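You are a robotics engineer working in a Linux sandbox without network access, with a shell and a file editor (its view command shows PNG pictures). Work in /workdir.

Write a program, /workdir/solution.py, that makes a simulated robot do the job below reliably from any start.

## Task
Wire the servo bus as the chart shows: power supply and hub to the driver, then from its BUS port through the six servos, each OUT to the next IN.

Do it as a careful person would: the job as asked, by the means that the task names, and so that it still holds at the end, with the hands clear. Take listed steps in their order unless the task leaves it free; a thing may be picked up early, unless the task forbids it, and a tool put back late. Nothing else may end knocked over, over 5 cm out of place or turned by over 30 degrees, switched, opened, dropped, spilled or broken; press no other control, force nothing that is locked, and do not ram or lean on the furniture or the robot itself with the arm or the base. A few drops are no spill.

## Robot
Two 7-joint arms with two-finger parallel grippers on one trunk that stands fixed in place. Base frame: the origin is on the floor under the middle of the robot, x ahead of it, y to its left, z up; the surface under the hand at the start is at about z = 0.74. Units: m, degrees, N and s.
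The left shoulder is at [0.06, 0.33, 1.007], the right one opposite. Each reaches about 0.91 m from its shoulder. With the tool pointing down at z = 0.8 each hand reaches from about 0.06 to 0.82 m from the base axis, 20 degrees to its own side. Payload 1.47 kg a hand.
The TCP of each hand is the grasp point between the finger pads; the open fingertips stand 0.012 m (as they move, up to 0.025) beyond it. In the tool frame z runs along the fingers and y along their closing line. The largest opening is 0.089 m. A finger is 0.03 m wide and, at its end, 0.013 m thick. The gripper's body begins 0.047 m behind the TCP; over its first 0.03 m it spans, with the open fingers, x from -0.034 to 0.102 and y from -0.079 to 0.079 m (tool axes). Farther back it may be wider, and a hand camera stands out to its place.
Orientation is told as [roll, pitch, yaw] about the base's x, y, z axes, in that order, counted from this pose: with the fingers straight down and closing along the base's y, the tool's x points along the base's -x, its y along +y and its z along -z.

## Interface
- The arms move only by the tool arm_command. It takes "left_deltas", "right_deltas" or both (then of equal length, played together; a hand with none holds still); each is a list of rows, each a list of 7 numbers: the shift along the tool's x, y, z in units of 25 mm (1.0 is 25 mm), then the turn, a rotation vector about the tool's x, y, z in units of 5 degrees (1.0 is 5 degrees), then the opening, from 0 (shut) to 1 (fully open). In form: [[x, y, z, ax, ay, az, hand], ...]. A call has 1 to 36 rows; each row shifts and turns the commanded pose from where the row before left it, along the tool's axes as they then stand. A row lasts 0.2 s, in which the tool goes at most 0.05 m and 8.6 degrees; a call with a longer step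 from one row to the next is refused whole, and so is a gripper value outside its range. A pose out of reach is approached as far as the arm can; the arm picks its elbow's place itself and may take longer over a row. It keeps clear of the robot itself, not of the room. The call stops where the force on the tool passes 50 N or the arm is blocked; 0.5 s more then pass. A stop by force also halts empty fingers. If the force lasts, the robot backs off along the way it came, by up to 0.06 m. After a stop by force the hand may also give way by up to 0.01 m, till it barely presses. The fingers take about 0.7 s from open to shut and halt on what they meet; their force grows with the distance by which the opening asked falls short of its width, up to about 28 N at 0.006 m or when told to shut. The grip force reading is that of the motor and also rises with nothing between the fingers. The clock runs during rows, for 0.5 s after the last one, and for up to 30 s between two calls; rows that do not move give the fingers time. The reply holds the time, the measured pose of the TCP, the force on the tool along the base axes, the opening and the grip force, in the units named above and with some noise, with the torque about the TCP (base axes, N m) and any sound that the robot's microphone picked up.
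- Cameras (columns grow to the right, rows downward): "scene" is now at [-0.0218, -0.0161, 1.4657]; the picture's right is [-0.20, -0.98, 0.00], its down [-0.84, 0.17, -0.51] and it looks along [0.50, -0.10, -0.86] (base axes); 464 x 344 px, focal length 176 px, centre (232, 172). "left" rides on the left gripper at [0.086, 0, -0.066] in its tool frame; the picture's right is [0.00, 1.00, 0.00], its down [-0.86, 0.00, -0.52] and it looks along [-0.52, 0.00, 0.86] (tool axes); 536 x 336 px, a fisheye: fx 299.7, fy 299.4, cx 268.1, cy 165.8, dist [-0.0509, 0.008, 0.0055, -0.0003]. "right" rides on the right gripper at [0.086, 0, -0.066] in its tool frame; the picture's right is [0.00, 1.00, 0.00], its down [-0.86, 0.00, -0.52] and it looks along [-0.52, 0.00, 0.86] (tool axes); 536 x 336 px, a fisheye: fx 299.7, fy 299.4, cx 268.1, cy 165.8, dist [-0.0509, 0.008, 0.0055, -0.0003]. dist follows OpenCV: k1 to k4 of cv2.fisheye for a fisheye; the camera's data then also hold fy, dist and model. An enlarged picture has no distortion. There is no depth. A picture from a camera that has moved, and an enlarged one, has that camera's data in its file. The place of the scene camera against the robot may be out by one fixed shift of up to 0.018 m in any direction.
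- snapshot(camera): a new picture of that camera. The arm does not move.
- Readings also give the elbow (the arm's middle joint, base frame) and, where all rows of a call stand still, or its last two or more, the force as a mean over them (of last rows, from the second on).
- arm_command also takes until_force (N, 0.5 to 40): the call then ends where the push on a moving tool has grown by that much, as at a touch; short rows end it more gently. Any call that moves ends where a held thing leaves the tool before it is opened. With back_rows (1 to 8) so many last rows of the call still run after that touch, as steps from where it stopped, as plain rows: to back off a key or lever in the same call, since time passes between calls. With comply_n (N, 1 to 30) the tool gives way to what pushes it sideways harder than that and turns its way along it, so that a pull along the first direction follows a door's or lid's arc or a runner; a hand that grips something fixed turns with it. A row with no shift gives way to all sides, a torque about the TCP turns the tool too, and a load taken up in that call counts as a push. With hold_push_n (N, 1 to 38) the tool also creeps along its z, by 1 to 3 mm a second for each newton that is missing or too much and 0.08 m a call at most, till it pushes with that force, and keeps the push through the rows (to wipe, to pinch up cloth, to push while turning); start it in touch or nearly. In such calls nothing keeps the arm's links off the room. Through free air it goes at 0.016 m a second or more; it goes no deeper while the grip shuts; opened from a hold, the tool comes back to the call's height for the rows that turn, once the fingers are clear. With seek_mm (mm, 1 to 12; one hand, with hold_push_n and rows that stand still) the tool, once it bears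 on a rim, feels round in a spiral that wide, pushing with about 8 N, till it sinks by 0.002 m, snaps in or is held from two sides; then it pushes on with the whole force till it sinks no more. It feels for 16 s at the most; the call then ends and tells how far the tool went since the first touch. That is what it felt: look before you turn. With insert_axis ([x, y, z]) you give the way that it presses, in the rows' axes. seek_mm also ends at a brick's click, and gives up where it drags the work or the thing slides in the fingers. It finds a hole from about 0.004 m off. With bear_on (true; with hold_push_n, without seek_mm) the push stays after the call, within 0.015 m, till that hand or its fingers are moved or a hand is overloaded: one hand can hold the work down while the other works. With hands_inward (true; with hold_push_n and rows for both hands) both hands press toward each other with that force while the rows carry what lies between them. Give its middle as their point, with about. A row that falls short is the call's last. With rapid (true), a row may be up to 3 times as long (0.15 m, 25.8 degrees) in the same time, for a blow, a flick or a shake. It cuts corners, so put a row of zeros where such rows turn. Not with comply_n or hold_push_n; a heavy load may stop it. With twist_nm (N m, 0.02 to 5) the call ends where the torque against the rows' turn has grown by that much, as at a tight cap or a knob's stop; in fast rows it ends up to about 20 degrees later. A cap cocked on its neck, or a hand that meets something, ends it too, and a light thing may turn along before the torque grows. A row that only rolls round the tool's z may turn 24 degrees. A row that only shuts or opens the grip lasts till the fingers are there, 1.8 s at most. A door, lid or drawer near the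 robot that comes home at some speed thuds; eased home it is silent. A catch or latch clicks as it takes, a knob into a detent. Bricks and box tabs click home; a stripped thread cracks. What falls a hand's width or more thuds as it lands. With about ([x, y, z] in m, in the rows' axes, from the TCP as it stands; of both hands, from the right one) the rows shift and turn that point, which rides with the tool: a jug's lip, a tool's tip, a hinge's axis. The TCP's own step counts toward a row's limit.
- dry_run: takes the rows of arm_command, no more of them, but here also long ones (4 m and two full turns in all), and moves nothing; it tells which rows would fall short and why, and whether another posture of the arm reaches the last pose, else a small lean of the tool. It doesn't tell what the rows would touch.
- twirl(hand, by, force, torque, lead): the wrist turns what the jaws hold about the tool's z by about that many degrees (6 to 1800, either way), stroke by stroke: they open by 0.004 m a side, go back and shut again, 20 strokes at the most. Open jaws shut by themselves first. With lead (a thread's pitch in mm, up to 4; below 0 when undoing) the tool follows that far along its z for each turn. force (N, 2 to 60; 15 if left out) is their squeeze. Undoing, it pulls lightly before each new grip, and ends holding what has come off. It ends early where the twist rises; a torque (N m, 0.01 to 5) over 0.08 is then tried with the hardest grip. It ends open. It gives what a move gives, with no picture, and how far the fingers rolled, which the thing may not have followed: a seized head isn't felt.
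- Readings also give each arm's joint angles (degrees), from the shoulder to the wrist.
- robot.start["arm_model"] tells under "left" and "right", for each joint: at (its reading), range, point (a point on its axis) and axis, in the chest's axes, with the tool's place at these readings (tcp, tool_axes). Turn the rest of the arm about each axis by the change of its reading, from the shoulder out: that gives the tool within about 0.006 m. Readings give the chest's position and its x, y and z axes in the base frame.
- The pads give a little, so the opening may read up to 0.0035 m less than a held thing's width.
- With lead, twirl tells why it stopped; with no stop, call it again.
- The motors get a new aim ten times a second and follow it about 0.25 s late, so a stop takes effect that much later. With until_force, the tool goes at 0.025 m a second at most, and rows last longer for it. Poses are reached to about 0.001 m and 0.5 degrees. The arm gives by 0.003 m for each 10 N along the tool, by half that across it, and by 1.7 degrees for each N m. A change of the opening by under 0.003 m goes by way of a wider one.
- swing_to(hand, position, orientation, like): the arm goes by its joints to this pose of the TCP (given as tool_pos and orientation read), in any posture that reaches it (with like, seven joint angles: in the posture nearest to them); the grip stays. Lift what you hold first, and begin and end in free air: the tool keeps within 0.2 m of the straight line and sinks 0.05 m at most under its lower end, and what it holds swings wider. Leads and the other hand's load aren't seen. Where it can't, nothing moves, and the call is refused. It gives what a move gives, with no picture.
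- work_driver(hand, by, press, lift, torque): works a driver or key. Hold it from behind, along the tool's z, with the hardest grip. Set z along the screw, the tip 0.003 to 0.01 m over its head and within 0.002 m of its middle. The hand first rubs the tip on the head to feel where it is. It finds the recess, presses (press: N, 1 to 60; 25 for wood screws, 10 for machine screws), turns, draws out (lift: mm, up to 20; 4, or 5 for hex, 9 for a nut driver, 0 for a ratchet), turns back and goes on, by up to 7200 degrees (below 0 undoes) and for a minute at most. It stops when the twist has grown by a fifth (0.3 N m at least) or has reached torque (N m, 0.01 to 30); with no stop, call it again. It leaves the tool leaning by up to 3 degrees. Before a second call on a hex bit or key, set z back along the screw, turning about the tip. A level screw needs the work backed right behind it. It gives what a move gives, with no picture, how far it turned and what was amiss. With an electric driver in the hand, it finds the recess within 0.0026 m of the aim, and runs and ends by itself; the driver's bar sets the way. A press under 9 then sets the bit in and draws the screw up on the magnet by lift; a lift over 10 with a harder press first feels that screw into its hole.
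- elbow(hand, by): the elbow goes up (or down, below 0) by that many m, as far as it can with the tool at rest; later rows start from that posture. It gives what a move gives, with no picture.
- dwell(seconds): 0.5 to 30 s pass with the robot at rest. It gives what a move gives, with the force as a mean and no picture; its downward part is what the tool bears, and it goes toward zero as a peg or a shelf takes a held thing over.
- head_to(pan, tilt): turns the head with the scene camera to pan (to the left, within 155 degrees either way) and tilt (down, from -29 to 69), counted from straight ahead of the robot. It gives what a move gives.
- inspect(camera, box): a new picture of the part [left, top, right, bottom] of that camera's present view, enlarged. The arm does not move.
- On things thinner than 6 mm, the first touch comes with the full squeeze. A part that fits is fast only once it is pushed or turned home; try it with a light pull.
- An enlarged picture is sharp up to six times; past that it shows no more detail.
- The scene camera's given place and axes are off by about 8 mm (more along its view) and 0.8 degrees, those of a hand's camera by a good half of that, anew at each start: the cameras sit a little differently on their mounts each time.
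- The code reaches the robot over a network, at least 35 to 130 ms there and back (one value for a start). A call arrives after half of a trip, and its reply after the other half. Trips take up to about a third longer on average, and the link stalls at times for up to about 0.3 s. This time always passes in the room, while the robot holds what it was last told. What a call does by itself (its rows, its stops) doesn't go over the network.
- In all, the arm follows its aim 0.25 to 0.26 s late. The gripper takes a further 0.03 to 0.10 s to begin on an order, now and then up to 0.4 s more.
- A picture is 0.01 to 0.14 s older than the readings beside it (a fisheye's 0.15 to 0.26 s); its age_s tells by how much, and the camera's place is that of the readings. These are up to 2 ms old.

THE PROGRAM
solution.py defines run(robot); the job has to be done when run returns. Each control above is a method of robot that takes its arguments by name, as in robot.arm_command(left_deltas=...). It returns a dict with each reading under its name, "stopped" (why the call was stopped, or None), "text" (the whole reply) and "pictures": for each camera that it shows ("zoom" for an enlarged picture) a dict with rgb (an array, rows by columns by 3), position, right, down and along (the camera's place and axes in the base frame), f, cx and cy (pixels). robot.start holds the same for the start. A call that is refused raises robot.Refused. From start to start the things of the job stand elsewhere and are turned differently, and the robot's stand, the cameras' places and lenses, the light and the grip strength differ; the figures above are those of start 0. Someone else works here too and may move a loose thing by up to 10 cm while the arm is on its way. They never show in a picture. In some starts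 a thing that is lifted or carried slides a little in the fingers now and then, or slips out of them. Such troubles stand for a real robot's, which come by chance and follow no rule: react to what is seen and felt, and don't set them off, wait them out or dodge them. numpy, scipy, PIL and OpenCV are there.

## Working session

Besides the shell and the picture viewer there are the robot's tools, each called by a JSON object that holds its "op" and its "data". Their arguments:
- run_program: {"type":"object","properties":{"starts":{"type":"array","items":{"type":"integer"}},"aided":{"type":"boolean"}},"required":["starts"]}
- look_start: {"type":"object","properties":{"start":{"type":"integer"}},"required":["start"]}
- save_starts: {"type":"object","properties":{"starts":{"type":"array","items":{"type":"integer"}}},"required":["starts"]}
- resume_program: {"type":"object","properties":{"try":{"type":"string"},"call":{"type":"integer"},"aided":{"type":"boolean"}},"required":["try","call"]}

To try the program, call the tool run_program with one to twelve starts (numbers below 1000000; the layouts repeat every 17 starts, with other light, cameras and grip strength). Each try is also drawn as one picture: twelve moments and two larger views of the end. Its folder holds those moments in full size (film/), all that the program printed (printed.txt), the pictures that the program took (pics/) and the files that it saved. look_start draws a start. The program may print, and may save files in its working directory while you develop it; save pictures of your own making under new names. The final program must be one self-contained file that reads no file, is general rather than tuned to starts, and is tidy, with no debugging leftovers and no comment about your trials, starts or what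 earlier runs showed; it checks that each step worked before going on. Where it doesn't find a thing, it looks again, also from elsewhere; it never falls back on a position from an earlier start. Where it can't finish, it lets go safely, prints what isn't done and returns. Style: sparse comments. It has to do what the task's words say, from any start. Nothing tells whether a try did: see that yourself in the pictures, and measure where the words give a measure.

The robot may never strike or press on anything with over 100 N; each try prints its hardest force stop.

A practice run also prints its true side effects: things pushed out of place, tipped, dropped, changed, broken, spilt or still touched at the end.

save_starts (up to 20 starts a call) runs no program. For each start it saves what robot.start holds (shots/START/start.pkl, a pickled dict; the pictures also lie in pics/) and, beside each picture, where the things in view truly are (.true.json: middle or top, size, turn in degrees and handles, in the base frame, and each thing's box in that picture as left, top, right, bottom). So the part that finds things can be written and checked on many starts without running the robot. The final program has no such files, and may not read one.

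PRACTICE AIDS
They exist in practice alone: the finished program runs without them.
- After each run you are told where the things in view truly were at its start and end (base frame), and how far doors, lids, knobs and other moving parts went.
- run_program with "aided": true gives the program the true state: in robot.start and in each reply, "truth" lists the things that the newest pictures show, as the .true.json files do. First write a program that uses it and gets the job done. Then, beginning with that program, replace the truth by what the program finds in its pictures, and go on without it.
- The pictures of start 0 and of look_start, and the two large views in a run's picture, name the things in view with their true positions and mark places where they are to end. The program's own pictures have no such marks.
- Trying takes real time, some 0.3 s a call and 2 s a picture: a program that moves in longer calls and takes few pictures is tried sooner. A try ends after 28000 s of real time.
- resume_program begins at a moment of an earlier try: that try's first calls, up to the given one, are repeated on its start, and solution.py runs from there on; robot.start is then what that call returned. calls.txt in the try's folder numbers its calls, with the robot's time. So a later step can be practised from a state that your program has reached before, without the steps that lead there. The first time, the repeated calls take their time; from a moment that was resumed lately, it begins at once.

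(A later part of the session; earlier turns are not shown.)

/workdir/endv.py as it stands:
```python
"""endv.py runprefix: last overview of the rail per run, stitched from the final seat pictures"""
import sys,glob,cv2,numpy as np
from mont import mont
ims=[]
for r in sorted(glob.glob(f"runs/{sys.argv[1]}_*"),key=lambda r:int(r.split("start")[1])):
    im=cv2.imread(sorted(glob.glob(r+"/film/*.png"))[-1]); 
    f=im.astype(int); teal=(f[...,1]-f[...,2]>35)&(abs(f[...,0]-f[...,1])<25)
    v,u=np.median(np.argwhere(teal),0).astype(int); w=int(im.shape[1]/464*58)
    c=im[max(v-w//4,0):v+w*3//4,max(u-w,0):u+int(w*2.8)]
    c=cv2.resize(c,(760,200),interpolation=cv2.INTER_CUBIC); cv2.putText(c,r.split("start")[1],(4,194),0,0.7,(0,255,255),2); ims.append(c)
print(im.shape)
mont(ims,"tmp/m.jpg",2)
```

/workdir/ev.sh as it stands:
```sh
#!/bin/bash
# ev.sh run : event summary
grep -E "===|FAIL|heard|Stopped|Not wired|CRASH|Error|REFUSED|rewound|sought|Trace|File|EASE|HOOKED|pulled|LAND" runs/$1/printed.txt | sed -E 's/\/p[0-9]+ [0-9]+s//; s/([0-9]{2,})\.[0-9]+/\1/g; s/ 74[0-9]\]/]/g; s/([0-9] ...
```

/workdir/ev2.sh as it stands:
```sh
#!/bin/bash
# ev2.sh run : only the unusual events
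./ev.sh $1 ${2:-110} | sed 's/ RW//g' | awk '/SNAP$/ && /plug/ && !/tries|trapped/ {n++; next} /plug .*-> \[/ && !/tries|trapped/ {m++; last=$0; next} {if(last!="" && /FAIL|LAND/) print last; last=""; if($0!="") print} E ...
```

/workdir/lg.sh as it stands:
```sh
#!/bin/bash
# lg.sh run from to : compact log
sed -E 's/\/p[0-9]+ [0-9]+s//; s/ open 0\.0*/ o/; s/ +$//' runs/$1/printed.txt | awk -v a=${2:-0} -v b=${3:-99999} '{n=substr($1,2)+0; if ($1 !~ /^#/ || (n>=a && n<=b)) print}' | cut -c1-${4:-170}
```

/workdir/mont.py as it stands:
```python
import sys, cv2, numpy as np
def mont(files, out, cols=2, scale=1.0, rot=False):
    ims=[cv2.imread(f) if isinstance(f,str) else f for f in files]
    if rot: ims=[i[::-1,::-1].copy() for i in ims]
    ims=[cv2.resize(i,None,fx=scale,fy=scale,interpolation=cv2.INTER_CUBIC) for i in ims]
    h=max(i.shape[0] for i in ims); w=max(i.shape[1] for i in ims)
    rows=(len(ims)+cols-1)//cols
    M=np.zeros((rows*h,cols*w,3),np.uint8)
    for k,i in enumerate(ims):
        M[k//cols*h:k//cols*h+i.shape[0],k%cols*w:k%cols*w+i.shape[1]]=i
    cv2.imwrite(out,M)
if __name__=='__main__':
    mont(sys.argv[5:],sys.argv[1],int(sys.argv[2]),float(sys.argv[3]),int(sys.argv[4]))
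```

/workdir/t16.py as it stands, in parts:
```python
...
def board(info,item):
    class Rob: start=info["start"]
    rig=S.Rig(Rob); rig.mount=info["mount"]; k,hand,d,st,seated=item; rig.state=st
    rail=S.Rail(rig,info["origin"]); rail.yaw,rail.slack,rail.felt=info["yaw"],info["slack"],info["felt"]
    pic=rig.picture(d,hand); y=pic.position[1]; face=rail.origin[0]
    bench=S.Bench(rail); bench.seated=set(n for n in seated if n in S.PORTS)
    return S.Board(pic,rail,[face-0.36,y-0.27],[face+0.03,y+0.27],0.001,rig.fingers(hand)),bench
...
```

{"op": "run_program", "data": {"starts": [168,156,153,154,155,158,160,146,148,149,185,169]}}

```text
start 168: the program ran to its end; ended at 1180 s after 503 calls; force stops 0; side effects: none; picture: runs/031_start168/film.png
truly, at the start (base frame, m): power lead middle [0.339, 0.235, 0.743]; power plug middle [0.429, 0.251, 0.746], turned -95.0 degrees; power plug middle [0.425, 0.203, 0.746], turned -95.0 degrees; usb lead middle [0.465, 0.19, 0.743]; usb plug middle [0.556, 0.19, 0.746], turned -105.0 degrees; usb plug middle [0.544, 0.144, 0.746], turned -105.0 degrees; servo lead middle [0.452, 0.101, 0.743]; servo plug middle [0.523, 0.087, 0.746], turned -120.0 degrees; servo plug middle [0.499, 0.045, 0.746], turned -120.0 degrees; servo lead middle [0.484, -0.129, 0.743]; servo plug middle [0.533, -0.076, 0.746], turned -61.0 degrees; servo plug middle [0.556, -0.118, 0.746], turned -61.0 degrees; servo lead middle [0.341, -0.119, 0.743]; servo plug middle [0.411, -0.1, 0.746], turned -94.0 degrees; servo plug middle [0.408, -0.148, 0.746], turned -94.0 degrees; servo lead middle [0.419, -0.196, 0.743]
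truly, at the end (base frame, m): power lead middle [0.484, 0.197, 0.758]; power plug middle [0.564, 0.27, 0.774], turned -90.0 degrees; power plug middle [0.563, 0.125, 0.775], turned -91.0 degrees; usb lead middle [0.482, 0.149, 0.758]; usb plug middle [0.563, 0.189, 0.774], turned -90.0 degrees; usb plug middle [0.564, 0.085, 0.774], turned -90.0 degrees; servo lead middle [0.494, 0.012, 0.768]; servo plug middle [0.562, 0.045, 0.774], turned -90.0 degrees; servo plug middle [0.562, -0.021, 0.774], turned -91.0 degrees; servo lead middle [0.494, -0.078, 0.767]; servo plug middle [0.562, -0.049, 0.774], turned -90.0 degrees; servo plug middle [0.562, -0.109, 0.774], turned -91.0 degrees; servo lead middle [0.494, -0.343, 0.768]; servo plug middle [0.562, -0.313, 0.774], turned -90.0 degrees; servo plug middle [0.562, -0.373, 0.774], turned -90.0 degrees; servo lead middle [0.494, -0.167, 0.768]

start 156: the program ran to its end; ended at 1240 s after 536 calls; force stops 0; side effects: none; picture: runs/031_start156/film.png
truly, at the start (base frame, m): power lead middle [0.381, 0.249, 0.743]; power plug middle [0.467, 0.277, 0.746], turned -87.0 degrees; power plug middle [0.469, 0.229, 0.746], turned -87.0 degrees; usb lead middle [0.418, 0.124, 0.743]; usb plug middle [0.505, 0.152, 0.746], turned -88.0 degrees; usb plug middle [0.506, 0.104, 0.746], turned -87.0 degrees; servo lead middle [0.383, 0.083, 0.744]; servo plug middle [0.451, 0.112, 0.746], turned -87.0 degrees; servo plug middle [0.453, 0.062, 0.746], turned -85.0 degrees; servo lead middle [0.469, 0.029, 0.743]; servo plug middle [0.534, 0.06, 0.746], turned -83.0 degrees; servo plug middle [0.54, 0.013, 0.746], turned -83.0 degrees; servo lead middle [0.457, -0.16, 0.743]; servo plug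 middle [0.516, -0.117, 0.746], turned -73.0 degrees; servo plug middle [0.53, -0.163, 0.746], turned -73.0 degrees; servo lead middle [0.407, -0.289, 0.743]
truly, at the end (base frame, m): power lead middle [0.484, 0.147, 0.757]; power plug middle [0.563, 0.22, 0.773], turned -90.0 degrees; power plug middle [0.563, 0.075, 0.775], turned -90.0 degrees; usb lead middle [0.481, 0.075, 0.758]; usb plug middle [0.564, 0.14, 0.774], turned -90.0 degrees; usb plug middle [0.564, 0.035, 0.774], turned -90.0 degrees; servo lead middle [0.496, -0.474, 0.765]; servo plug middle [0.562, -0.451, 0.774], turned -90.0 degrees; servo plug middle [0.562, -0.511, 0.774], turned -90.0 degrees; servo lead middle [0.495, -0.039, 0.767]; servo plug middle [0.563, -0.005, 0.774], turned -90.0 degrees; servo plug middle [0.562, -0.071, 0.774], turned -90.0 degrees; servo lead middle [0.494, -0.129, 0.767]; servo plug middle [0.562, -0.099, 0.774], turned -90.0 degrees; servo plug middle [0.562, -0.159, 0.774], turned -90.0 degrees; servo lead middle [0.494, -0.216, 0.767]

start 153: the program ran to its end; ended at 1106 s after 498 calls; force stops 0; side effects: none; picture: runs/031_start153/film.png
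truly, at the start (base frame, m): power lead middle [0.383, 0.282, 0.743]; power plug middle [0.474, 0.279, 0.746], turned -107.0 degrees; power plug middle [0.46, 0.233, 0.746], turned -107.0 degrees; usb lead middle [0.406, 0.162, 0.743]; usb plug middle [0.494, 0.185, 0.746], turned -91.0 degrees; usb plug middle [0.494, 0.137, 0.746], turned -91.0 degrees; servo lead middle [0.368, 0.125, 0.744]; servo plug middle [0.434, 0.157, 0.746], turned -83.0 degrees; servo plug middle [0.438, 0.108, 0.746], turned -83.0 degrees; servo lead middle [0.43, -0.034, 0.743]; servo plug middle [0.487, -0.025, 0.746], turned -80.0 degrees; servo plug middle [0.496, -0.072, 0.746], turned -80.0 degrees; servo lead middle [0.334, -0.085, 0.743]; servo plug middle [0.393, -0.042, 0.746], turned -73.0 degrees; servo plug middle [0.407, -0.088, 0.746], turned -73.0 degrees; servo lead middle [0.279, -0.169, 0.743]
truly, at the end (base frame, m): power lead middle [0.434, 0.247, 0.759]; power plug middle [0.514, 0.32, 0.774], turned -90.0 degrees; power plug middle [0.513, 0.175, 0.775], turned -90.0 degrees; usb lead middle [0.429, 0.187, 0.759]; usb plug middle [0.514, 0.24, 0.774], turned -90.0 degrees; usb plug middle [0.514, 0.135, 0.774], turned -90.0 degrees; servo lead middle [0.445, 0.063, 0.767]; servo plug middle [0.513, 0.095, 0.774], turned -90.0 degrees; servo plug middle [0.512, 0.029, 0.774], turned -91.0 degrees; servo lead middle [0.452, -0.007, 0.771]; servo plug middle [0.512, 0.001, 0.774], turned -90.0 degrees; servo plug middle [0.512, -0.059, 0.774], turned -90.0 degrees; servo lead middle [0.444, -0.118, 0.769]; servo plug middle [0.512, -0.087, 0.775], turned -90.0 degrees; servo plug middle [0.512, -0.147, 0.774], turned -90.0 degrees; servo lead middle [0.443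, -0.205, 0.769]

start 154: the program ran to its end; ended at 1331 s after 566 calls; force stops 0; side effects: none; picture: runs/031_start154/film.png
truly, at the start (base frame, m): power lead middle [0.488, 0.15, 0.743]; power plug middle [0.579, 0.159, 0.746], turned -99.0 degrees; power plug middle [0.571, 0.112, 0.746], turned -99.0 degrees; usb lead middle [0.562, 0.144, 0.743]; usb plug middle [0.646, 0.163, 0.746], turned -83.0 degrees; usb plug middle [0.652, 0.116, 0.746], turned -83.0 degrees; servo lead middle [0.618, 0.016, 0.743]; servo plug middle [0.681, 0.053, 0.746], turned -78.0 degrees; servo plug middle [0.691, 0.006, 0.746], turned -78.0 degrees; servo lead middle [0.623, -0.115, 0.743]; servo plug middle [0.677, -0.067, 0.746], turned -69.0 degrees; servo plug middle [0.696, -0.111, 0.746], turned -67.0 degrees; servo lead middle [0.552, -0.078, 0.743]; servo plug middle [0.62, -0.052, 0.746], turned -88.0 degrees; servo plug middle [0.622, -0.1, 0.746], turned -88.0 degrees; servo lead middle [0.592, -0.258, 0.743]
truly, at the end (base frame, m): power lead middle [0.634, 0.197, 0.759]; power plug middle [0.714, 0.27, 0.774], turned -90.0 degrees; power plug middle [0.714, 0.125, 0.774], turned -90.0 degrees; usb lead middle [0.632, 0.151, 0.76]; usb plug middle [0.713, 0.189, 0.774], turned -90.0 degrees; usb plug middle [0.713, 0.084, 0.774], turned -90.0 degrees; servo lead middle [0.644, 0.013, 0.767]; servo plug middle [0.713, 0.044, 0.774], turned -90.0 degrees; servo plug middle [0.712, -0.021, 0.774], turned -92.0 degrees; servo lead middle [0.644, -0.079, 0.769]; servo plug middle [0.712, -0.049, 0.774], turned -90.0 degrees; servo plug middle [0.712, -0.109, 0.774], turned -91.0 degrees; servo lead middle [0.644, -0.166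, 0.768]; servo plug middle [0.712, -0.137, 0.774], turned -90.0 degrees; servo plug middle [0.712, -0.197, 0.774], turned -90.0 degrees; servo lead middle [0.644, -0.255, 0.767]

start 155: the program ran to its end; ended at 1308 s after 550 calls; force stops 1, the hardest at 50 N; side effects: none; picture: runs/031_start155/film.png
truly, at the start (base frame, m): power lead middle [0.308, 0.293, 0.743]; power plug middle [0.397, 0.313, 0.746], turned -93.0 degrees; power plug middle [0.395, 0.265, 0.746], turned -93.0 degrees; usb lead middle [0.33, 0.114, 0.743]; usb plug middle [0.389, 0.183, 0.746], turned -56.0 degrees; usb plug middle [0.416, 0.144, 0.746], turned -56.0 degrees; servo lead middle [0.422, 0.148, 0.743]; servo plug middle [0.487, 0.18, 0.746], turned -83.0 degrees; servo plug middle [0.494, 0.133, 0.746], turned -82.0 degrees; servo lead middle [0.352, -0.012, 0.743]; servo plug middle [0.422, 0.005, 0.746], turned -96.0 degrees; servo plug middle [0.417, -0.043, 0.746], turned -96.0 degrees; servo lead middle [0.382, -0.177, 0.743]; servo plug middle [0.432, -0.124, 0.746], turned -63.0 degrees; servo plug middle [0.454, -0.167, 0.746], turned -63.0 degrees; servo lead middle [0.31, -0.237, 0.743]
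truly, at the end (base frame, m): power lead middle [0.434, 0.197, 0.758]; power plug middle [0.514, 0.27, 0.774], turned -90.0 degrees; power plug middle [0.514, 0.125, 0.774], turned -90.0 degrees; usb lead middle [0.429, 0.138, 0.758]; usb plug middle [0.514, 0.19, 0.774], turned -90.0 degrees; usb plug middle [0.514, 0.085, 0.774], turned -90.0 degrees; servo lead middle [0.444, 0.012, 0.768]; servo plug middle [0.513, 0.045, 0.774], turned -90.0 degrees; servo plug middle [0.512, -0.021, 0.774], turned -90.0 degrees; servo lead middle [0.444, -0.167, 0.769]; servo plug middle [0.512, -0.137, 0.774], turned -90.0 degrees; servo plug middle [0.512, -0.197, 0.774], turned -90.0 degrees; servo lead middle [0.444, -0.081, 0.767]; servo plug middle [0.512, -0.05, 0.774], turned -89.0 degrees; servo plug middle [0.512, -0.109, 0.774], turned -90.0 degrees; servo lead middle [0.444, -0.255, 0.767]

start 158: the program ran to its end; ended at 1129 s after 500 calls; force stops 0; side effects: none; picture: runs/031_start158/film.png
truly, at the start (base frame, m): power lead middle [0.485, 0.279, 0.743]; power plug middle [0.572, 0.302, 0.746], turned -91.0 degrees; power plug middle [0.572, 0.254, 0.746], turned -91.0 degrees; usb lead middle [0.488, 0.186, 0.743]; usb plug middle [0.573, 0.218, 0.746], turned -85.0 degrees; usb plug middle [0.577, 0.17, 0.746], turned -85.0 degrees; servo lead middle [0.496, 0.087, 0.743]; servo plug middle [0.554, 0.13, 0.746], turned -72.0 degrees; servo plug middle [0.569, 0.085, 0.746], turned -72.0 degrees; servo lead middle [0.566, 0.085, 0.743]; servo plug middle [0.63, 0.12, 0.746], turned -80.0 degrees; servo plug middle [0.638, 0.072, 0.746], turned -80.0 degrees; servo lead middle [0.579, -0.148, 0.743]; servo plug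 middle [0.641, -0.111, 0.746], turned -78.0 degrees; servo plug middle [0.651, -0.158, 0.746], turned -78.0 degrees; servo lead middle [0.436, -0.133, 0.743]
truly, at the end (base frame, m): power lead middle [0.584, 0.247, 0.759]; power plug middle [0.664, 0.32, 0.774], turned -90.0 degrees; power plug middle [0.664, 0.175, 0.775], turned -90.0 degrees; usb lead middle [0.579, 0.187, 0.759]; usb plug middle [0.664, 0.24, 0.774], turned -90.0 degrees; usb plug middle [0.664, 0.135, 0.774], turned -90.0 degrees; servo lead middle [0.594, -0.028, 0.767]; servo plug middle [0.663, 0.0, 0.774], turned -90.0 degrees; servo plug middle [0.662, -0.059, 0.774], turned -90.0 degrees; servo lead middle [0.595, 0.062, 0.767]; servo plug middle [0.663, 0.095, 0.774], turned -90.0 degrees; servo plug middle [0.662, 0.029, 0.774], turned -91.0 degrees; servo lead middle [0.594, -0.117, 0.768]; servo plug middle [0.662, -0.087, 0.774], turned -90.0 degrees; servo plug middle [0.662, -0.147, 0.774], turned -90.0 degrees; servo lead middle [0.594, -0.205, 0.768]

start 160: the program ran to its end; ended at 1150 s after 486 calls; force stops 0; side effects: none; picture: runs/031_start160/film.png
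truly, at the start (base frame, m): power lead middle [0.449, 0.305, 0.743]; power plug middle [0.524, 0.355, 0.746], turned -71.0 degrees; power plug middle [0.54, 0.31, 0.746], turned -71.0 degrees; usb lead middle [0.348, 0.186, 0.742]; usb plug middle [0.436, 0.168, 0.746], turned -118.0 degrees; usb plug middle [0.417, 0.124, 0.746], turned -117.0 degrees; servo lead middle [0.432, 0.127, 0.743]; servo plug middle [0.496, 0.163, 0.746], turned -79.0 degrees; servo plug middle [0.504, 0.115, 0.746], turned -80.0 degrees; servo lead middle [0.348, -0.036, 0.743]; servo plug middle [0.415, -0.008, 0.746], turned -86.0 degrees; servo plug middle [0.418, -0.056, 0.746], turned -86.0 degrees; servo lead middle [0.455, -0.083, 0.743]; servo plug middle [0.53, -0.068, 0.746], turned -108.0 degrees; servo plug middle [0.515, -0.114, 0.746], turned -108.0 degrees; servo lead middle [0.306, -0.193, 0.743]
truly, at the end (base frame, m): power lead middle [0.484, 0.198, 0.758]; power plug middle [0.564, 0.27, 0.774], turned -90.0 degrees; power plug middle [0.563, 0.125, 0.774], turned -92.0 degrees; usb lead middle [0.48, 0.142, 0.758]; usb plug middle [0.564, 0.19, 0.774], turned -90.0 degrees; usb plug middle [0.564, 0.085, 0.774], turned -90.0 degrees; servo lead middle [0.494, 0.012, 0.768]; servo plug middle [0.562, 0.045, 0.775], turned -90.0 degrees; servo plug middle [0.563, -0.021, 0.774], turned -90.0 degrees; servo lead middle [0.494, -0.167, 0.768]; servo plug middle [0.562, -0.137, 0.774], turned -90.0 degrees; servo plug middle [0.562, -0.197, 0.775], turned -90.0 degrees; servo lead middle [0.496, -0.09, 0.768]; servo plug middle [0.562, -0.049, 0.774], turned -90.0 degrees; servo plug middle [0.562, -0.109, 0.774], turned -90.0 degrees; servo lead middle [0.494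, -0.255, 0.769]

start 146: the program ran to its end; ended at 1436 s after 601 calls; force stops 0; side effects: none; picture: runs/031_start146/film.png
truly, at the start (base frame, m): power lead middle [0.392, 0.299, 0.743]; power plug middle [0.481, 0.282, 0.746], turned -117.0 degrees; power plug middle [0.459, 0.239, 0.746], turned -117.0 degrees; usb lead middle [0.413, -0.002, 0.743]; usb plug middle [0.496, 0.031, 0.746], turned -85.0 degrees; usb plug middle [0.505, -0.016, 0.746], turned -85.0 degrees; servo lead middle [0.345, 0.029, 0.744]; servo plug middle [0.41, 0.06, 0.746], turned -84.0 degrees; servo plug middle [0.416, 0.012, 0.746], turned -83.0 degrees; servo lead middle [0.435, -0.123, 0.743]; servo plug middle [0.506, -0.105, 0.746], turned -94.0 degrees; servo plug middle [0.502, -0.153, 0.746], turned -94.0 degrees; servo lead middle [0.376, -0.104, 0.743]; servo plug middle [0.447, -0.117, 0.746], turned -120.0 degrees; servo plug middle [0.424, -0.16, 0.746], turned -120.0 degrees; servo lead middle [0.304, -0.228, 0.743]
truly, at the end (base frame, m): power lead middle [0.434, 0.147, 0.758]; power plug middle [0.514, 0.22, 0.774], turned -90.0 degrees; power plug middle [0.514, 0.075, 0.774], turned -90.0 degrees; usb lead middle [0.429, 0.087, 0.759]; usb plug middle [0.513, 0.14, 0.774], turned -90.0 degrees; usb plug middle [0.513, 0.035, 0.774], turned -90.0 degrees; servo lead middle [0.444, -0.038, 0.769]; servo plug middle [0.512, -0.005, 0.774], turned -90.0 degrees; servo plug middle [0.512, -0.071, 0.775], turned -90.0 degrees; servo lead middle [0.445, -0.127, 0.766]; servo plug middle [0.512, -0.1, 0.774], turned -88.0 degrees; servo plug middle [0.512, -0.159, 0.774], turned -90.0 degrees; servo lead middle [0.444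, -0.217, 0.768]; servo plug middle [0.512, -0.187, 0.774], turned -90.0 degrees; servo plug middle [0.512, -0.247, 0.774], turned -90.0 degrees; servo lead middle [0.444, -0.393, 0.767]

start 148: the program ran to its end; ended at 1101 s after 485 calls; force stops 0; side effects: none; picture: runs/031_start148/film.png
truly, at the start (base frame, m): power lead middle [0.34, 0.183, 0.743]; power plug middle [0.429, 0.203, 0.746], turned -93.0 degrees; power plug middle [0.427, 0.155, 0.746], turned -93.0 degrees; usb lead middle [0.337, 0.072, 0.743]; usb plug middle [0.42, 0.107, 0.746], turned -83.0 degrees; usb plug middle [0.428, 0.058, 0.746], turned -83.0 degrees; servo lead middle [0.452, 0.069, 0.743]; servo plug middle [0.497, 0.126, 0.746], turned -57.0 degrees; servo plug middle [0.523, 0.086, 0.746], turned -57.0 degrees; servo lead middle [0.347, -0.034, 0.743]; servo plug middle [0.406, 0.009, 0.746], turned -72.0 degrees; servo plug middle [0.42, -0.037, 0.746], turned -72.0 degrees; servo lead middle [0.447, -0.126, 0.743]; servo plug middle [0.514, -0.097, 0.746], turned -86.0 degrees; servo plug middle [0.518, -0.145, 0.746], turned -86.0 degrees; servo lead middle [0.37, -0.268, 0.743]
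truly, at the end (base frame, m): power lead middle [0.484, 0.197, 0.758]; power plug middle [0.564, 0.27, 0.774], turned -90.0 degrees; power plug middle [0.564, 0.125, 0.774], turned -90.0 degrees; usb lead middle [0.48, 0.14, 0.758]; usb plug middle [0.564, 0.19, 0.774], turned -90.0 degrees; usb plug middle [0.564, 0.085, 0.774], turned -90.0 degrees; servo lead middle [0.495, 0.013, 0.767]; servo plug middle [0.562, 0.045, 0.774], turned -90.0 degrees; servo plug middle [0.562, -0.021, 0.774], turned -90.0 degrees; servo lead middle [0.494, -0.431, 0.767]; servo plug middle [0.562, -0.401, 0.774], turned -90.0 degrees; servo plug middle [0.562, -0.461, 0.774], turned -90.0 degrees; servo lead middle [0.494, -0.079, 0.767]; servo plug middle [0.562, -0.049, 0.774], turned -90.0 degrees; servo plug middle [0.562, -0.109, 0.774], turned -90.0 degrees; servo lead middle [0.494, -0.254, 0.767]

start 149: the program ran to its end; ended at 1977 s after 862 calls; force stops 0; side effects: none; picture: runs/031_start149/film.png
truly, at the start (base frame, m): power lead middle [0.392, 0.359, 0.743]; power plug middle [0.482, 0.372, 0.746], turned -97.0 degrees; power plug middle [0.476, 0.324, 0.746], turned -97.0 degrees; usb lead middle [0.38, 0.238, 0.743]; usb plug middle [0.471, 0.231, 0.746], turned -110.0 degrees; usb plug middle [0.455, 0.186, 0.746], turned -109.0 degrees; servo lead middle [0.464, 0.088, 0.745]; servo plug middle [0.523, 0.128, 0.746], turned -72.0 degrees; servo plug middle [0.538, 0.082, 0.746], turned -72.0 degrees; servo lead middle [0.391, 0.074, 0.743]; servo plug middle [0.458, 0.103, 0.746], turned -86.0 degrees; servo plug middle [0.461, 0.055, 0.746], turned -86.0 degrees; servo lead middle [0.429, -0.065, 0.743]; servo plug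 middle [0.501, -0.078, 0.746], turned -120.0 degrees; servo plug middle [0.477, -0.12, 0.746], turned -120.0 degrees; servo lead middle [0.448, -0.17, 0.743]
truly, at the end (base frame, m): power lead middle [0.484, 0.247, 0.757]; power plug middle [0.564, 0.32, 0.774], turned -90.0 degrees; power plug middle [0.564, 0.175, 0.774], turned -90.0 degrees; usb lead middle [0.48, 0.187, 0.758]; usb plug middle [0.564, 0.24, 0.774], turned -90.0 degrees; usb plug middle [0.564, 0.135, 0.774], turned -90.0 degrees; servo lead middle [0.494, -0.376, 0.77]; servo plug middle [0.562, -0.351, 0.774], turned -90.0 degrees; servo plug middle [0.562, -0.411, 0.774], turned -90.0 degrees; servo lead middle [0.496, 0.054, 0.764]; servo plug middle [0.562, 0.095, 0.773], turned -90.0 degrees; servo plug middle [0.562, 0.028, 0.774], turned -90.0 degrees; servo lead middle [0.496, -0.029, 0.762]; servo plug middle [0.562, 0.0, 0.773], turned -90.0 degrees; servo plug middle [0.562, -0.059, 0.774], turned -90.0 degrees; servo lead middle [0.494, -0.117, 0.768]

start 185: the program ran to its end; ended at 1149 s after 489 calls; force stops 0; side effects: none; picture: runs/031_start185/film.png
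truly, at the start (base frame, m): power lead middle [0.339, 0.235, 0.743]; power plug middle [0.429, 0.251, 0.746], turned -95.0 degrees; power plug middle [0.425, 0.203, 0.746], turned -95.0 degrees; usb lead middle [0.465, 0.19, 0.743]; usb plug middle [0.556, 0.19, 0.746], turned -105.0 degrees; usb plug middle [0.544, 0.144, 0.746], turned -105.0 degrees; servo lead middle [0.452, 0.101, 0.743]; servo plug middle [0.523, 0.087, 0.746], turned -120.0 degrees; servo plug middle [0.499, 0.045, 0.746], turned -120.0 degrees; servo lead middle [0.484, -0.129, 0.743]; servo plug middle [0.533, -0.076, 0.746], turned -61.0 degrees; servo plug middle [0.556, -0.118, 0.746], turned -61.0 degrees; servo lead middle [0.341, -0.119, 0.743]; servo plug middle [0.411, -0.1, 0.746], turned -94.0 degrees; servo plug middle [0.408, -0.148, 0.746], turned -94.0 degrees; servo lead middle [0.419, -0.196, 0.743]
truly, at the end (base frame, m): power lead middle [0.484, 0.197, 0.758]; power plug middle [0.564, 0.27, 0.774], turned -90.0 degrees; power plug middle [0.563, 0.125, 0.775], turned -90.0 degrees; usb lead middle [0.482, 0.148, 0.758]; usb plug middle [0.564, 0.19, 0.774], turned -90.0 degrees; usb plug middle [0.564, 0.085, 0.774], turned -90.0 degrees; servo lead middle [0.495, 0.012, 0.767]; servo plug middle [0.563, 0.045, 0.774], turned -90.0 degrees; servo plug middle [0.562, -0.021, 0.774], turned -90.0 degrees; servo lead middle [0.494, -0.078, 0.768]; servo plug middle [0.562, -0.049, 0.774], turned -90.0 degrees; servo plug middle [0.562, -0.109, 0.774], turned -90.0 degrees; servo lead middle [0.494, -0.343, 0.769]; servo plug middle [0.562, -0.313, 0.774], turned -90.0 degrees; servo plug middle [0.562, -0.373, 0.775], turned -90.0 degrees; servo lead middle [0.494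, -0.166, 0.768]

start 169: the program ran to its end; ended at 1236 s after 521 calls; force stops 0; side effects: none; picture: runs/031_start169/film.png
truly, at the start (base frame, m): power lead middle [0.529, 0.306, 0.743]; power plug middle [0.612, 0.343, 0.746], turned -81.0 degrees; power plug middle [0.619, 0.295, 0.746], turned -81.0 degrees; usb lead middle [0.609, 0.257, 0.742]; usb plug middle [0.703, 0.256, 0.746], turned -114.0 degrees; usb plug middle [0.684, 0.213, 0.746], turned -114.0 degrees; servo lead middle [0.633, 0.154, 0.743]; servo plug middle [0.706, 0.147, 0.746], turned -114.0 degrees; servo plug middle [0.686, 0.103, 0.746], turned -114.0 degrees; servo lead middle [0.622, -0.017, 0.743]; servo plug middle [0.67, 0.035, 0.746], turned -59.0 degrees; servo plug middle [0.695, -0.006, 0.746], turned -59.0 degrees; servo lead middle [0.525, -0.048, 0.743]; servo plug middle [0.598, -0.053, 0.746], turned -113.0 degrees; servo plug middle [0.579, -0.097, 0.746], turned -113.0 degrees; servo lead middle [0.608, -0.143, 0.743]
truly, at the end (base frame, m): power lead middle [0.634, 0.247, 0.758]; power plug middle [0.714, 0.32, 0.774], turned -90.0 degrees; power plug middle [0.714, 0.175, 0.774], turned -90.0 degrees; usb lead middle [0.63, 0.183, 0.759]; usb plug middle [0.714, 0.239, 0.774], turned -90.0 degrees; usb plug middle [0.714, 0.135, 0.774], turned -90.0 degrees; servo lead middle [0.646, 0.063, 0.76]; servo plug middle [0.712, 0.094, 0.774], turned -90.0 degrees; servo plug middle [0.712, 0.029, 0.773], turned -90.0 degrees; servo lead middle [0.644, -0.025, 0.768]; servo plug middle [0.713, 0.001, 0.774], turned -90.0 degrees; servo plug middle [0.712, -0.059, 0.774], turned -90.0 degrees; servo lead middle [0.644, -0.293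, 0.768]; servo plug middle [0.712, -0.264, 0.774], turned -90.0 degrees; servo plug middle [0.712, -0.323, 0.774], turned -90.0 degrees; servo lead middle [0.644, -0.117, 0.768]
```

```bash
cd /workdir; cp -r src tmp/src_031; for d in runs/031_*; do echo "--- $d"; ./ev2.sh ${d#runs/} 100 | tr '\n' ';' | cut -c1-2500; echo; done; python3 endv.py 031
```

```text
--- runs/031_start146
#167 second look [505 -106] 1;#251 plug [429 -164] -32 -> [343 -110];#257 LAND -0.0;#261 FAIL take;#265 plug [441 -171] -34 -> [355 -110] tries 1;#265 plug [435 -195] -18 -> [439 -218];#271 LAND -0.0;#273 LAND -0.0;#275 LAND 0.0;#277 FAIL take;#281 plug [442 -171] -34 -> [343 -110] tries 1;#282 tow [442 -171] -34 at [392 -138] -30 by [-63 49];#291 plug [426 -232] -18 -> [427 -266] tries 1;#292 tow [426 -232] -18 at [403 -226] -21 by [-71 -58];#321 plug [402 -157] -78 -> [343 -122];#327 LAND 0.0;#329 LAND -0.0;#333 FAIL take;#337 plug [408 -165] -70 -> [343 -134];#343 LAND 0.0;#345 LAND 0.0;#347 LAND -0.0;plain snaps 16 plain moves 12;

--- runs/031_start148
plain snaps 16 plain moves 6;

--- runs/031_start149
#133 plug [478 116] 14 -> [514 84];#139 LAND 0.0;#226 plug [441 81] -8 -> [394 66] trapped True;#227 tow [441 81] -8 at [412 85] -12 by [-47 9];#237 plug [427 82] -8 -> [382 78] trapped True;#238 tow [427 82] -8 at [399 85] -12 by [-45 8];#316 plug [420 -5.4] -34 -> [406 -0.4] tries 1;#317 tow [420 -5.4] -34 at [396 9.9] -46 by [-38 29];#467 plug [481 49] -32 -> [406 71] trapped True;#471 tow [481 49] -32 at [430 94] -61 by [-75 46];#491 plug [469 66] -30 -> [430 107] trapped True;#493 tow [469 66] -30 at [427 90] -44 by [-39 41];#599 reseat servo 1 IN;#611 reseat servo 1 IN;#621 reseat servo 1 IN;#631 sought [12 3.3 2.1] stopped in row 3 (left hand): the held thing left the tool; the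 commanded p;#632 pulled -0.8 None;#658 plug [575 24] 2 -> servo 1 IN trapped True;#659 tow [575 24] 2 at [520 23] -5.6 by [-85 6];#669 plug [574 21] 10 -> servo 1 IN trapped True tries 1;#670 tow [574 21] 10 at [514 17] -8.9 by [-84 9];#680 plug [575 20] 14 -> servo 1 IN trapped True tries 1;#681 tow [575 20] 14 at [506 13] -21 by [-85 46];#691 plug [575 18] 22 -> servo 1 IN trapped True tries 1;#692 tow [575 18] 22 at [507 2.7] -27 by [-85 60];#696 heard: pop;#711 reseat servo 1 OUT;#720 sought [6.9 1.1 -1.4] None;#721 pulled 0.1 stopped in row 2 (left hand): the force on the tool changed by as much as was asked;;#747 plug [555 16] 22 -> servo 1 IN trapped True;#748 tow [555 16] 22 at [484 10] -43 by [-65 74];#756 plug [556 18] 22 -> servo 1 IN trapped True tries 1;#757 tow [556 18] 22 at [495 6.9] -30 by [-66 36];#765 plug [554 18] 22 -> servo 1 IN trapped True tries 2;#766 tow [554 18] 22 at [517 1.5] -0.6 by [-64 12];#779 plug [556 2.5] -2 -> servo 1 IN trapped True;#780 tow [556 2.5] -2 at [484 11] -34 by [-66 64];#791 plug [555 5.5] -4 -> servo 1 IN trapped True tries 1;#792 tow [555 5.5] -4 at [479 19] -37 by [-65 61];#802 plug [525 33] 0 -> servo 1 IN trapped True;#803 tow [525 33] 0 at [499 33] 1.3 by [-47 -3];plain snaps 17 plain moves 9;

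--- runs/031_start153
#319 plug [380 -133] -2 -> [343 -134] trapped True;#320 tow [380 -133] -2 at [352 -131] -8 by [-49 11];#329 plug [373 -188] -90 -> servo 3 IN;#335 LAND -0.0 SNAP;plain snaps 15 plain moves 6;

--- runs/031_start154
#84 plug [568 111] -10 -> driver DC;#87 FAIL take;#109 plug [573 119] -50 -> driver DC;#114 FAIL take;#119 plug [574 118] -48 -> driver DC tries 1;#122 tow [574 118] -48 at [540 178] -82 by [-7 72];#132 plug [578 121] -82 -> driver DC tries 2 SNAP;#159 second look [680 51] 1;#177 second look [681 50] 1;#209 plug [565 37] -80 -> driver USB;#217 stage [567 82] 0;plain snaps 15 plain moves 7;

--- runs/031_start155
#259 plug [433 -123] 28 -> servo 1 OUT;#267 FAIL insert;#292 plug [416 -100] 14 -> [367 -133] trapped True;#293 tow [416 -100] 14 at [387 -106] 14 by [-37 -21];plain snaps 16 plain moves 9;

--- runs/031_start156
plain snaps 16 plain moves 9;

--- runs/031_start158
#405 plug [571 -338] -64 -> servo 5 IN;#411 LAND -0.0 SNAP;plain snaps 15 plain moves 7;

--- runs/031_start160
plain snaps 16 plain moves 6;

--- runs/031_start168
plain snaps 16 plain moves 7;

--- runs/031_start169
plain snaps 16 plain moves 9;

--- runs/031_start185
plain snaps 16 plain moves 6;

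(400, 640, 3)
```

View /workdir/tmp/m.jpg

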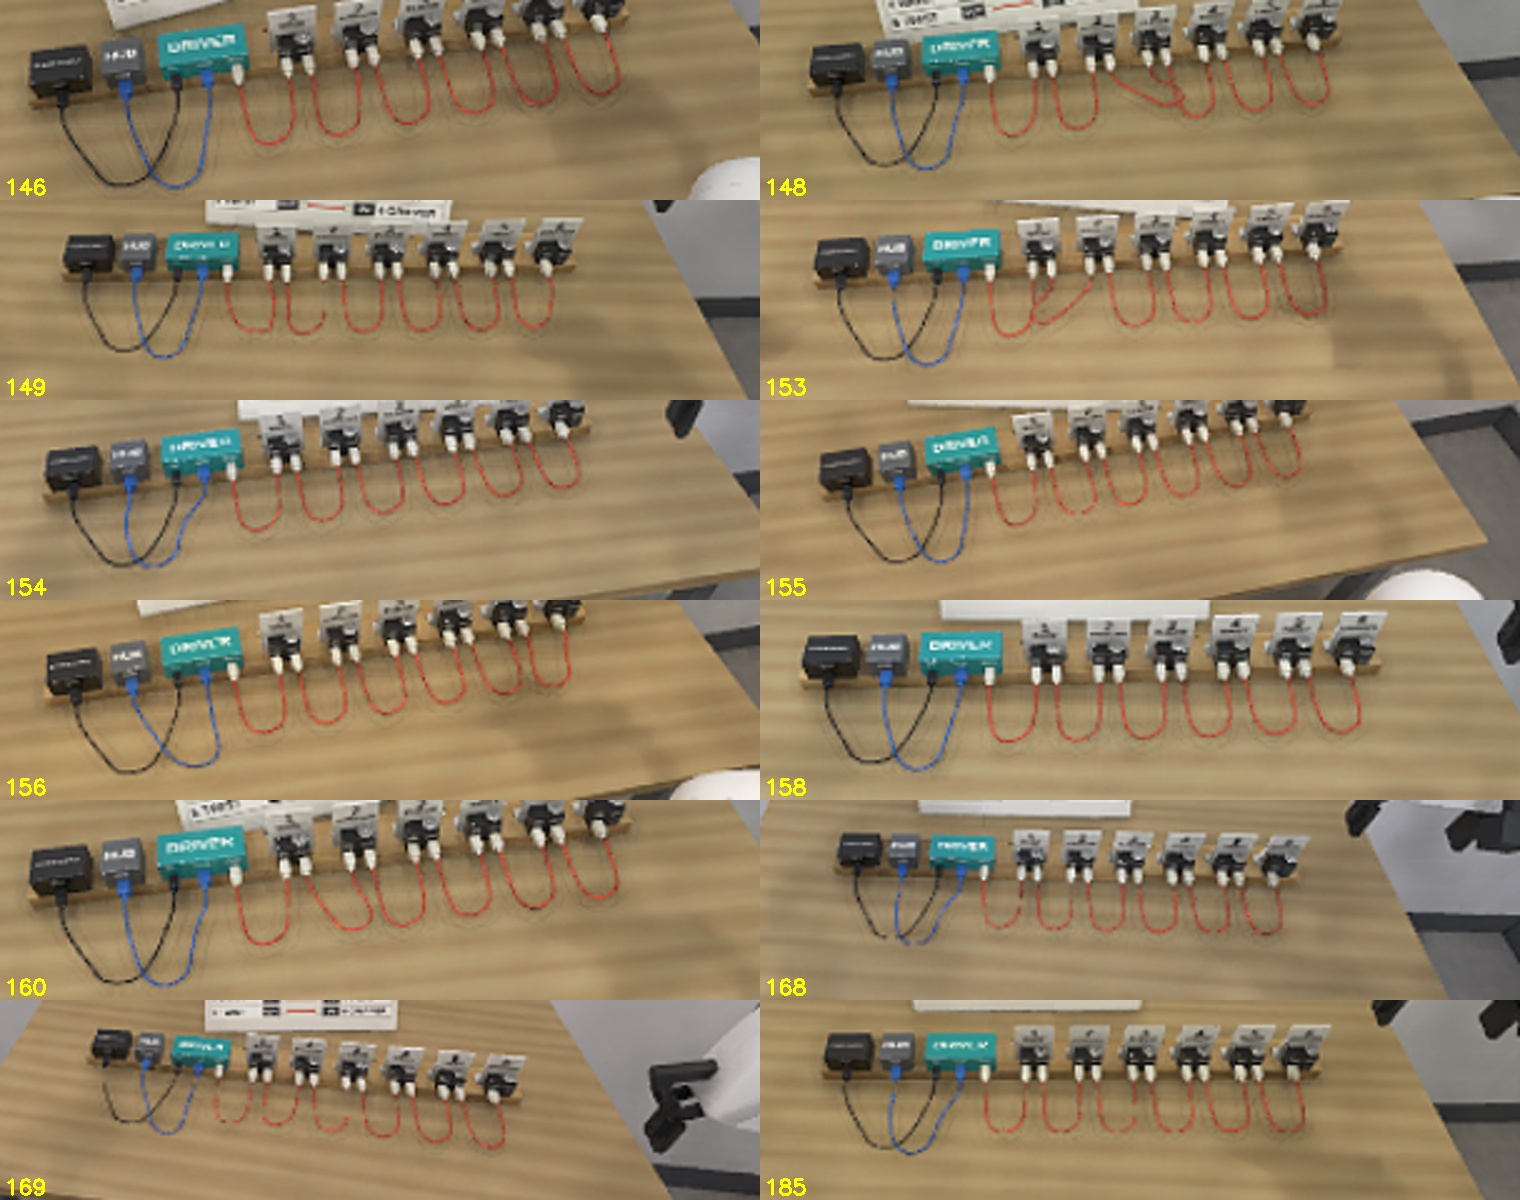

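```bash
cd /workdir; grep -n -i -E "passed|50 N|blocked" runs/031_start155/printed.txt | cut -c1-260; ./lg.sh 031_start155 259 276 170 | grep -v pair; echo; ./lg.sh 031_start149 588 660 150 | grep -v -E "pair|dry" | cut -c1-150
```

```text
#259 === plug [433.4 -123.8 746.6] 28 -> servo 1 OUT trapped False tries 0
#261 right at [0.4315 -0.1265 0.8417] [-0.2 -0.1 27.9] off [4.3 0.6 1.1] F [0.47 0.05 -0.19] o257
#262 close [433.2 -123.6 746.6] 28 0.9455 fit [-0.1567 -0.1057 -0.3874] [-0.6719 -0.3778 -0.8168] 0.8898 covered 0 beside 1.407
#263 right at [0.4281 -0.1276 0.8324] [-0.2 -0.1 27.4] off [1.3 -0.7 -0.2] F [0.7 0.7 0.4] o224
#264 right at [0.4273 -0.1263 0.7835] [-0.1 0 26.9] off [0.5 0.6 0.9] F [-0.4 0.2 -0.4] o224
#265 right at [0.4269 -0.1276 0.7687] [-0.1 -0.1 26.9] off [0.1 -0.7 0.1] F [0.06 0.12 -0.19] o224
#266 right grip 0 -> 13.4 28.2 F [-0.19 0.05 0.15]
#267 right at [0.4299 -0.1253 0.8167] [0.2 0.3 26.2] off [-59.5 -76.2 -0.9] F [-0.1 -0.8 0.2] open 0 stopped in row 13 (right hand): the held thing left the tool; the com
#267 FAIL insert
#268 right grip 4 -> 3.9 0.1 F [-0.09 -0.02 0.1]
#269 right at [0.4303 -0.1268 0.8495] [0.1 0.3 26.2] off [0.4 -1.5 -1.1] F [0.12 0.4 -0.11] o39
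#271 right at [0.3727 -0.0791 1.006] [0 16.1 0] off [-0.9 0.4 -2.5] F [-0.34 -0.23 0.39] o888
#272 === plug [439.4 -133.1 746.6] 18 -> servo 1 OUT trapped False tries 0
#273 right at [0.3618 -0.4016 1.097] [0.1 -0.1 -10.2] off [1.8 -1.6 -3] F [0.04 -0.37 0.14] o888
#275 left at [0.4313 -0.1381 0.8393] [0.3 0.3 18] off [-1.4 -2.8 -1.3] F [0.22 -0.41 -0.03] o258
#276 close [439.2 -132.5 746.6] 18 0.9418 fit [0.4949 0.1825 -1.077] [-1.949 -0.9 1.118] 0.9142 covered 0 beside 0.8346


#589 left at [0.5346 0.319 0.8462] [0 0 0.6] off [-0 0.5 0.7] F [0.5 0.11 -0.32] o886
#590 seat supply OUT [1.738 0.05664 -0.4024] yaw 0.05329 tilt 2.097 score 0.8015 rim 0.07312
#592 left at [0.5377 0.2412 0.8468] [0 0 0.1] off [3.3 2.7 1.3] F [0.02 0.03 -0.05] o886
#593 seat hub USB [-0.5912 0.263 0.01676] yaw -0.1129 tilt -0.0873 score 0.9049 rim 0.1639
#595 left at [0.5331 0.1315 0.8443] [0 0 0.2] off [-1 -2 -1.2] F [-0.07 -0.12 -0.25] o886
#596 seat driver BUS [0.2413 0.2766 -0.3419] yaw -0.8627 tilt 1.781 score 0.904 rim 0.1429
#596 seat driver DC [1.193 0.5341 -0.6673] yaw 1.908 tilt 3.478 score 0.7559 rim 0.05547
#596 seat driver USB [-0.1336 0.3826 -0.4469] yaw 0.06275 tilt 2.328 score 0.8582 rim 0.1088
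#598 left at [0.5325 0.0114 0.8469] [0 0 0.2] off [-1.2 -2.1 1.4] F [0.38 -0.13 0.02] o886
#599 seat servo 1 OUT [-0.1757 -0.1944 -0.4207] yaw -0.1678 tilt 2.192 score 0.9274 rim 0.1604
#599 seat servo 1 IN [0.7327 -1.614 0.05581] yaw -7.027 tilt -0.2907 score 0.8979 rim 0.1203
#599 === reseat servo 1 IN
#600 left at [0.362 0.4014 1.098] [-0.3 0.1 9.7] off [2 1.4 -2] F [-0.21 0.49 0.1] o886
#601 rewound left 1 [38.7 -42.2 -33.1 123.4 -21.4 93.7 -158.2]
#603 left at [0.5506 0.0314 0.8396] [-0.1 -0.1 -7.3] off [-2.3 1.1 -0.9] F [0.36 -0.46 0.15] o179
#604 left at [0.5521 0.0313 0.833] [-0.1 -0.1 -7.3] off [-0.8 1 0.5] F [1 0 -0.1] o179
#605 left at [0.5521 0.029 0.8109] [-0.1 -0.1 -7.3] off [-0.8 -1.3 -0.9] F [0.3 -0.2 -0.6] o179
#606 left at [0.5531 0.029 0.8035] [0.2 -0.1 -7.2] off [0.2 -1.3 5.7] F [-0.7 0.4 -0.4] o179 stopped in row 5 (left hand): the force on the tool chang
#607 left at [0.5494 0.0291 0.8039] [0.2 -0.1 -7.2] off [-0.7 0.1 0.4] F [0.5 -0.9 0.3] o179
#608 left at [0.55 0.0296 0.8503] [0.2 -0.1 -7.2] off [0.1 0.6 -0.2] F [-0.43 -0.03 -0.06] o179
#610 left at [0.5323 0.027 0.8449] [0.1 0 0] off [-1.5 -0.5 -0.6] F [-0.19 0.19 -0.3] o887
#611 seat servo 1 IN [0.5636 -1.319 0.1222] yaw -5.834 tilt -0.6366 score 0.9448 rim 0.1668
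#611 === reseat servo 1 IN
#613 left at [0.5535 0.0302 0.8404] [-0.3 0 -5.8] off [0.1 0.5 -0.1] F [0.52 0.05 0.18] o183
#614 left at [0.5538 0.0299 0.8327] [0.2 0 -5.8] off [0.4 0.2 0.2] F [-0.1 0.3 0.6] o183
#615 left at [0.553 0.0292 0.8113] [0.2 0 -5.8] off [-0.4 -0.5 -0.4] F [0.5 -1 -0.9] o183
#616 left at [0.5545 0.0299 0.8018] [0.2 0 -5.8] off [1.1 0.2 4.1] F [-0.5 0.8 0.8] o181 stopped in row 8 (left hand): the force on the tool changed b
#617 left at [0.5524 0.0301 0.8018] [0.2 -0.1 -5.8] off [0.9 0.2 0] F [0.7 1.5 1.4] o181
#618 left at [0.5512 0.0316 0.8516] [0.2 0 -5.8] off [-0.6 1.6 1.1] F [-0.38 -0.22 0.12] o186
#620 left at [0.5339 0.0269 0.8458] [-0.2 -0.1 -0.1] off [0.1 -0.6 0.3] F [-0.2 0.02 -0.19] o888
#621 seat servo 1 IN [0.7526 -1.266 0.1153] yaw -5.695 tilt -0.6003 score 0.9452 rim 0.1692
#621 === reseat servo 1 IN
#623 left at [0.5539 0.0301 0.8413] [-0.1 0.1 -5.7] off [0.6 0.4 0.8] F [0.2 0.03 0.24] o177
#624 left at [0.5532 0.0302 0.8319] [0 0.1 -5.6] off [-0.1 0.5 -0.6] F [-0.1 -0.2 -1.1] o177
#625 left at [0.5537 0.0293 0.812] [-0.1 0.1 -5.6] off [0.4 -0.4 0.3] F [-0.5 0.4 0.6] o177
#626 left at [0.5533 0.0302 0.8005] [-0.1 0.1 -5.6] off [0 0.5 2.8] F [-1.3 0.1 -0.4] o177 stopped in row 8 (left hand): the force on the tool changed
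#627 left at [0.5534 0.0292 0.8024] [-0.1 0 -5.6] off [0.1 -1 0.9] F [-0.21 0.69 0.87] o172
#628 left grip 0 -> 12.7 28.1 F [-1.35 1.8 1.58]
#629 left at [0.553 0.0276 0.8019] [0.1 -0.2 -0.2] off [0.2 0.1 -0] F [1.58 1.96 1.77] o127
#630 left at [0.5533 0.0276 0.8021] [0.4 0.2 -0.2] off [-12.1 0.1 0.2] F [-1.6 1.5 2.9] o127 stopped in row 5 (left hand): the force on the tool chang
#630 pushed [6.475 0.1684 0.1378] of 7
#631 sought [12.12 3.304 2.188] stopped in row 3 (left hand): the held thing left the tool; the commanded pose is now the measured one
#632 left at [0.5546 0.031 0.8039] [0.9 0.1 -0.2] off [1.7 0.5 -0.2] F [0.08 -0.09 -0.1] open 0
#632 pulled -0.8235 None
#633 left at [0.5358 0.03 0.8033] [0.9 0.1 -0.2] off [0.2 -0.7 -0.7] F [-0.15 0.13 0.15] open 0
#634 hold [-9.023 3.292e-15 27.08] -> [-14.27 -2.356 22.21] tilt 1.523e-05 -1.788 0.3662 covered 0
#634 rim [-0 0.3073 0.9186] 0.1874
#635 left grip 4 -> 4.2 0.1 F [0.1 -0.04 -0.09]
#636 left at [0.5357 0.0312 0.8512] [0.9 0.1 -0.2] off [0 0.7 0.7] F [0.11 -0.02 0.49] o42
#637 left at [0.3645 0.3988 1.101] [0 0.1 10] off [4.5 -1.2 0.6] F [-0.44 0.23 0.45] o42
#639 right at [0.5328 -0.0725 0.8449] [0 0.2 -0.1] off [-0.7 2 -0.6] F [0.3 0.22 -0.34] o889
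#640 seat servo 2 IN [-0.1238 -1.158 -0.4408] yaw -0.0295 tilt 2.297 score 0.9209 rim 0.1362
#640 seat servo 2 OUT [0.09683 -1.229 -0.5823] yaw -0.2571 tilt 3.034 score 0.9289 rim 0.154
#642 right at [0.5325 -0.1603 0.8446] [0 0.2 -0.1] off [-0.7 1.2 -0.9] F [0.05 -0.08 -0.08] o889
#643 seat servo 3 IN [-0.4725 0.04573 -0.6434] yaw -0.0771 tilt 3.353 score 0.9354 rim 0.1294
#643 seat servo 3 OUT [-0.375 -0.03454 -0.3977] yaw -0.3319 tilt 2.072 score 0.922 rim 0.1493
#645 right at [0.5293 -0.2523 0.8445] [0 0.2 -0.1] off [-3.6 -1.8 -1] F [-0.09 0 -0.16] o889
#646 seat servo 4 IN [-0.243 -0.9271 -0.7544] yaw 0.08847 tilt 3.932 score 0.9108 rim 0.1394
#646 seat servo 4 OUT [-0.05109 -0.5557 -0.5931] yaw 0.4465 tilt 3.091 score 0.9248 rim 0.1604
#647 right at [0.3602 -0.4038 1.099] [0.1 -0.2 -9.9] off [0.2 -3.8 -1.2] F [-0.7 -0.34 0.36] o889
#648 rewound right 1 [37.9 -42.1 -32.6 123.7 -21.3 93.2 -158.6]
#650 right at [0.5339 -0.3376 0.8473] [0 0.3 0] off [1.2 0.9 1.8] F [0.23 -0.1 -0.24] o889
#651 seat servo 5 OUT [-0.4345 -1.001 -0.6176] yaw -0.2793 tilt 3.219 score 0.9299 rim 0.1484
#651 seat servo 5 IN [-0.4439 -0.9876 -0.6889] yaw 0.02099 tilt 3.591 score 0.918 rim 0.1291
#653 right at [0.5331 -0.4147 0.8466] [0 0.1 0.2] off [0.6 -2.2 1.1] F [-0.15 -0.29 -0.23] o889
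#654 seat servo 6 IN [-2.306 -0.7516 -0.1168] yaw -0.2731 tilt 0.6086 score 0.9428 rim 0.1566
#655 right at [0.3575 -0.3997 1.098] [-0.1 -0.2 -9.9] off [-2.5 0.3 -2.2] F [-0.94 0.05 -0.03] o889
#657 left at [0.42 0.064 1.008] [0.2 16 -0.1] off [-3.8 3.3 0.4] F [0.03 -0.47 -0.23] o888
#658 === plug [575.1 24.53 746.5] 2 -> servo 1 IN trapped True tries 0
#659 === tow [575.1 24.53 746.5] 2 at [520.3 23.06 746.5] -5.664 by [-85 6]
#660 left at [0.5112 0.025 0.8183] [-0.1 0.1 -5.6] off [-2.2 1.2 2.8] F [-0.01 -0.46 -0.2] o156
```

```bash
cd /workdir; python3 - <<'E'
import glob
from mont import mont
f=[]
b=sorted(glob.glob("runs/031_start148/*board.jpg")); print([x[-14:-10] for x in b]); f+=b[-12:-3]
b=sorted(glob.glob("runs/031_start149/*board.jpg")); print([x[-14:-10] for x in b])
mont(f,"tmp/m.jpg",3)
E
```

```text
['0052', '0066', '0080', '0094', '0112', '0132', '0151', '0176', '0194', '0213', '0231', '0249', '0267', '0287', '0301', '0319', '0337', '0356', '0374', '0377', '0380', '0383', '0399', '0413', '0436', '0454']
['0052', '0066', '0080', '0099', '0117', '0133', '0153', '0172', '0194', '0208', '0226', '0237', '0247', '0270', '0284', '0302', '0316', '0326', '0344', '0362', '0380', '0398', '0416', '0419', '0422', '0440', '0458', '0461', '0464', '0467', '0482', '0485', '0488', '0491', '0503', '0506', '0509', '0512', '0528', '0542', '0565', '0584', '0658', '0669', '0680', '0691', '0747', '0756', '0765', '0776', '0779', '0788', '0791', '0802', '0812', '0830']
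```

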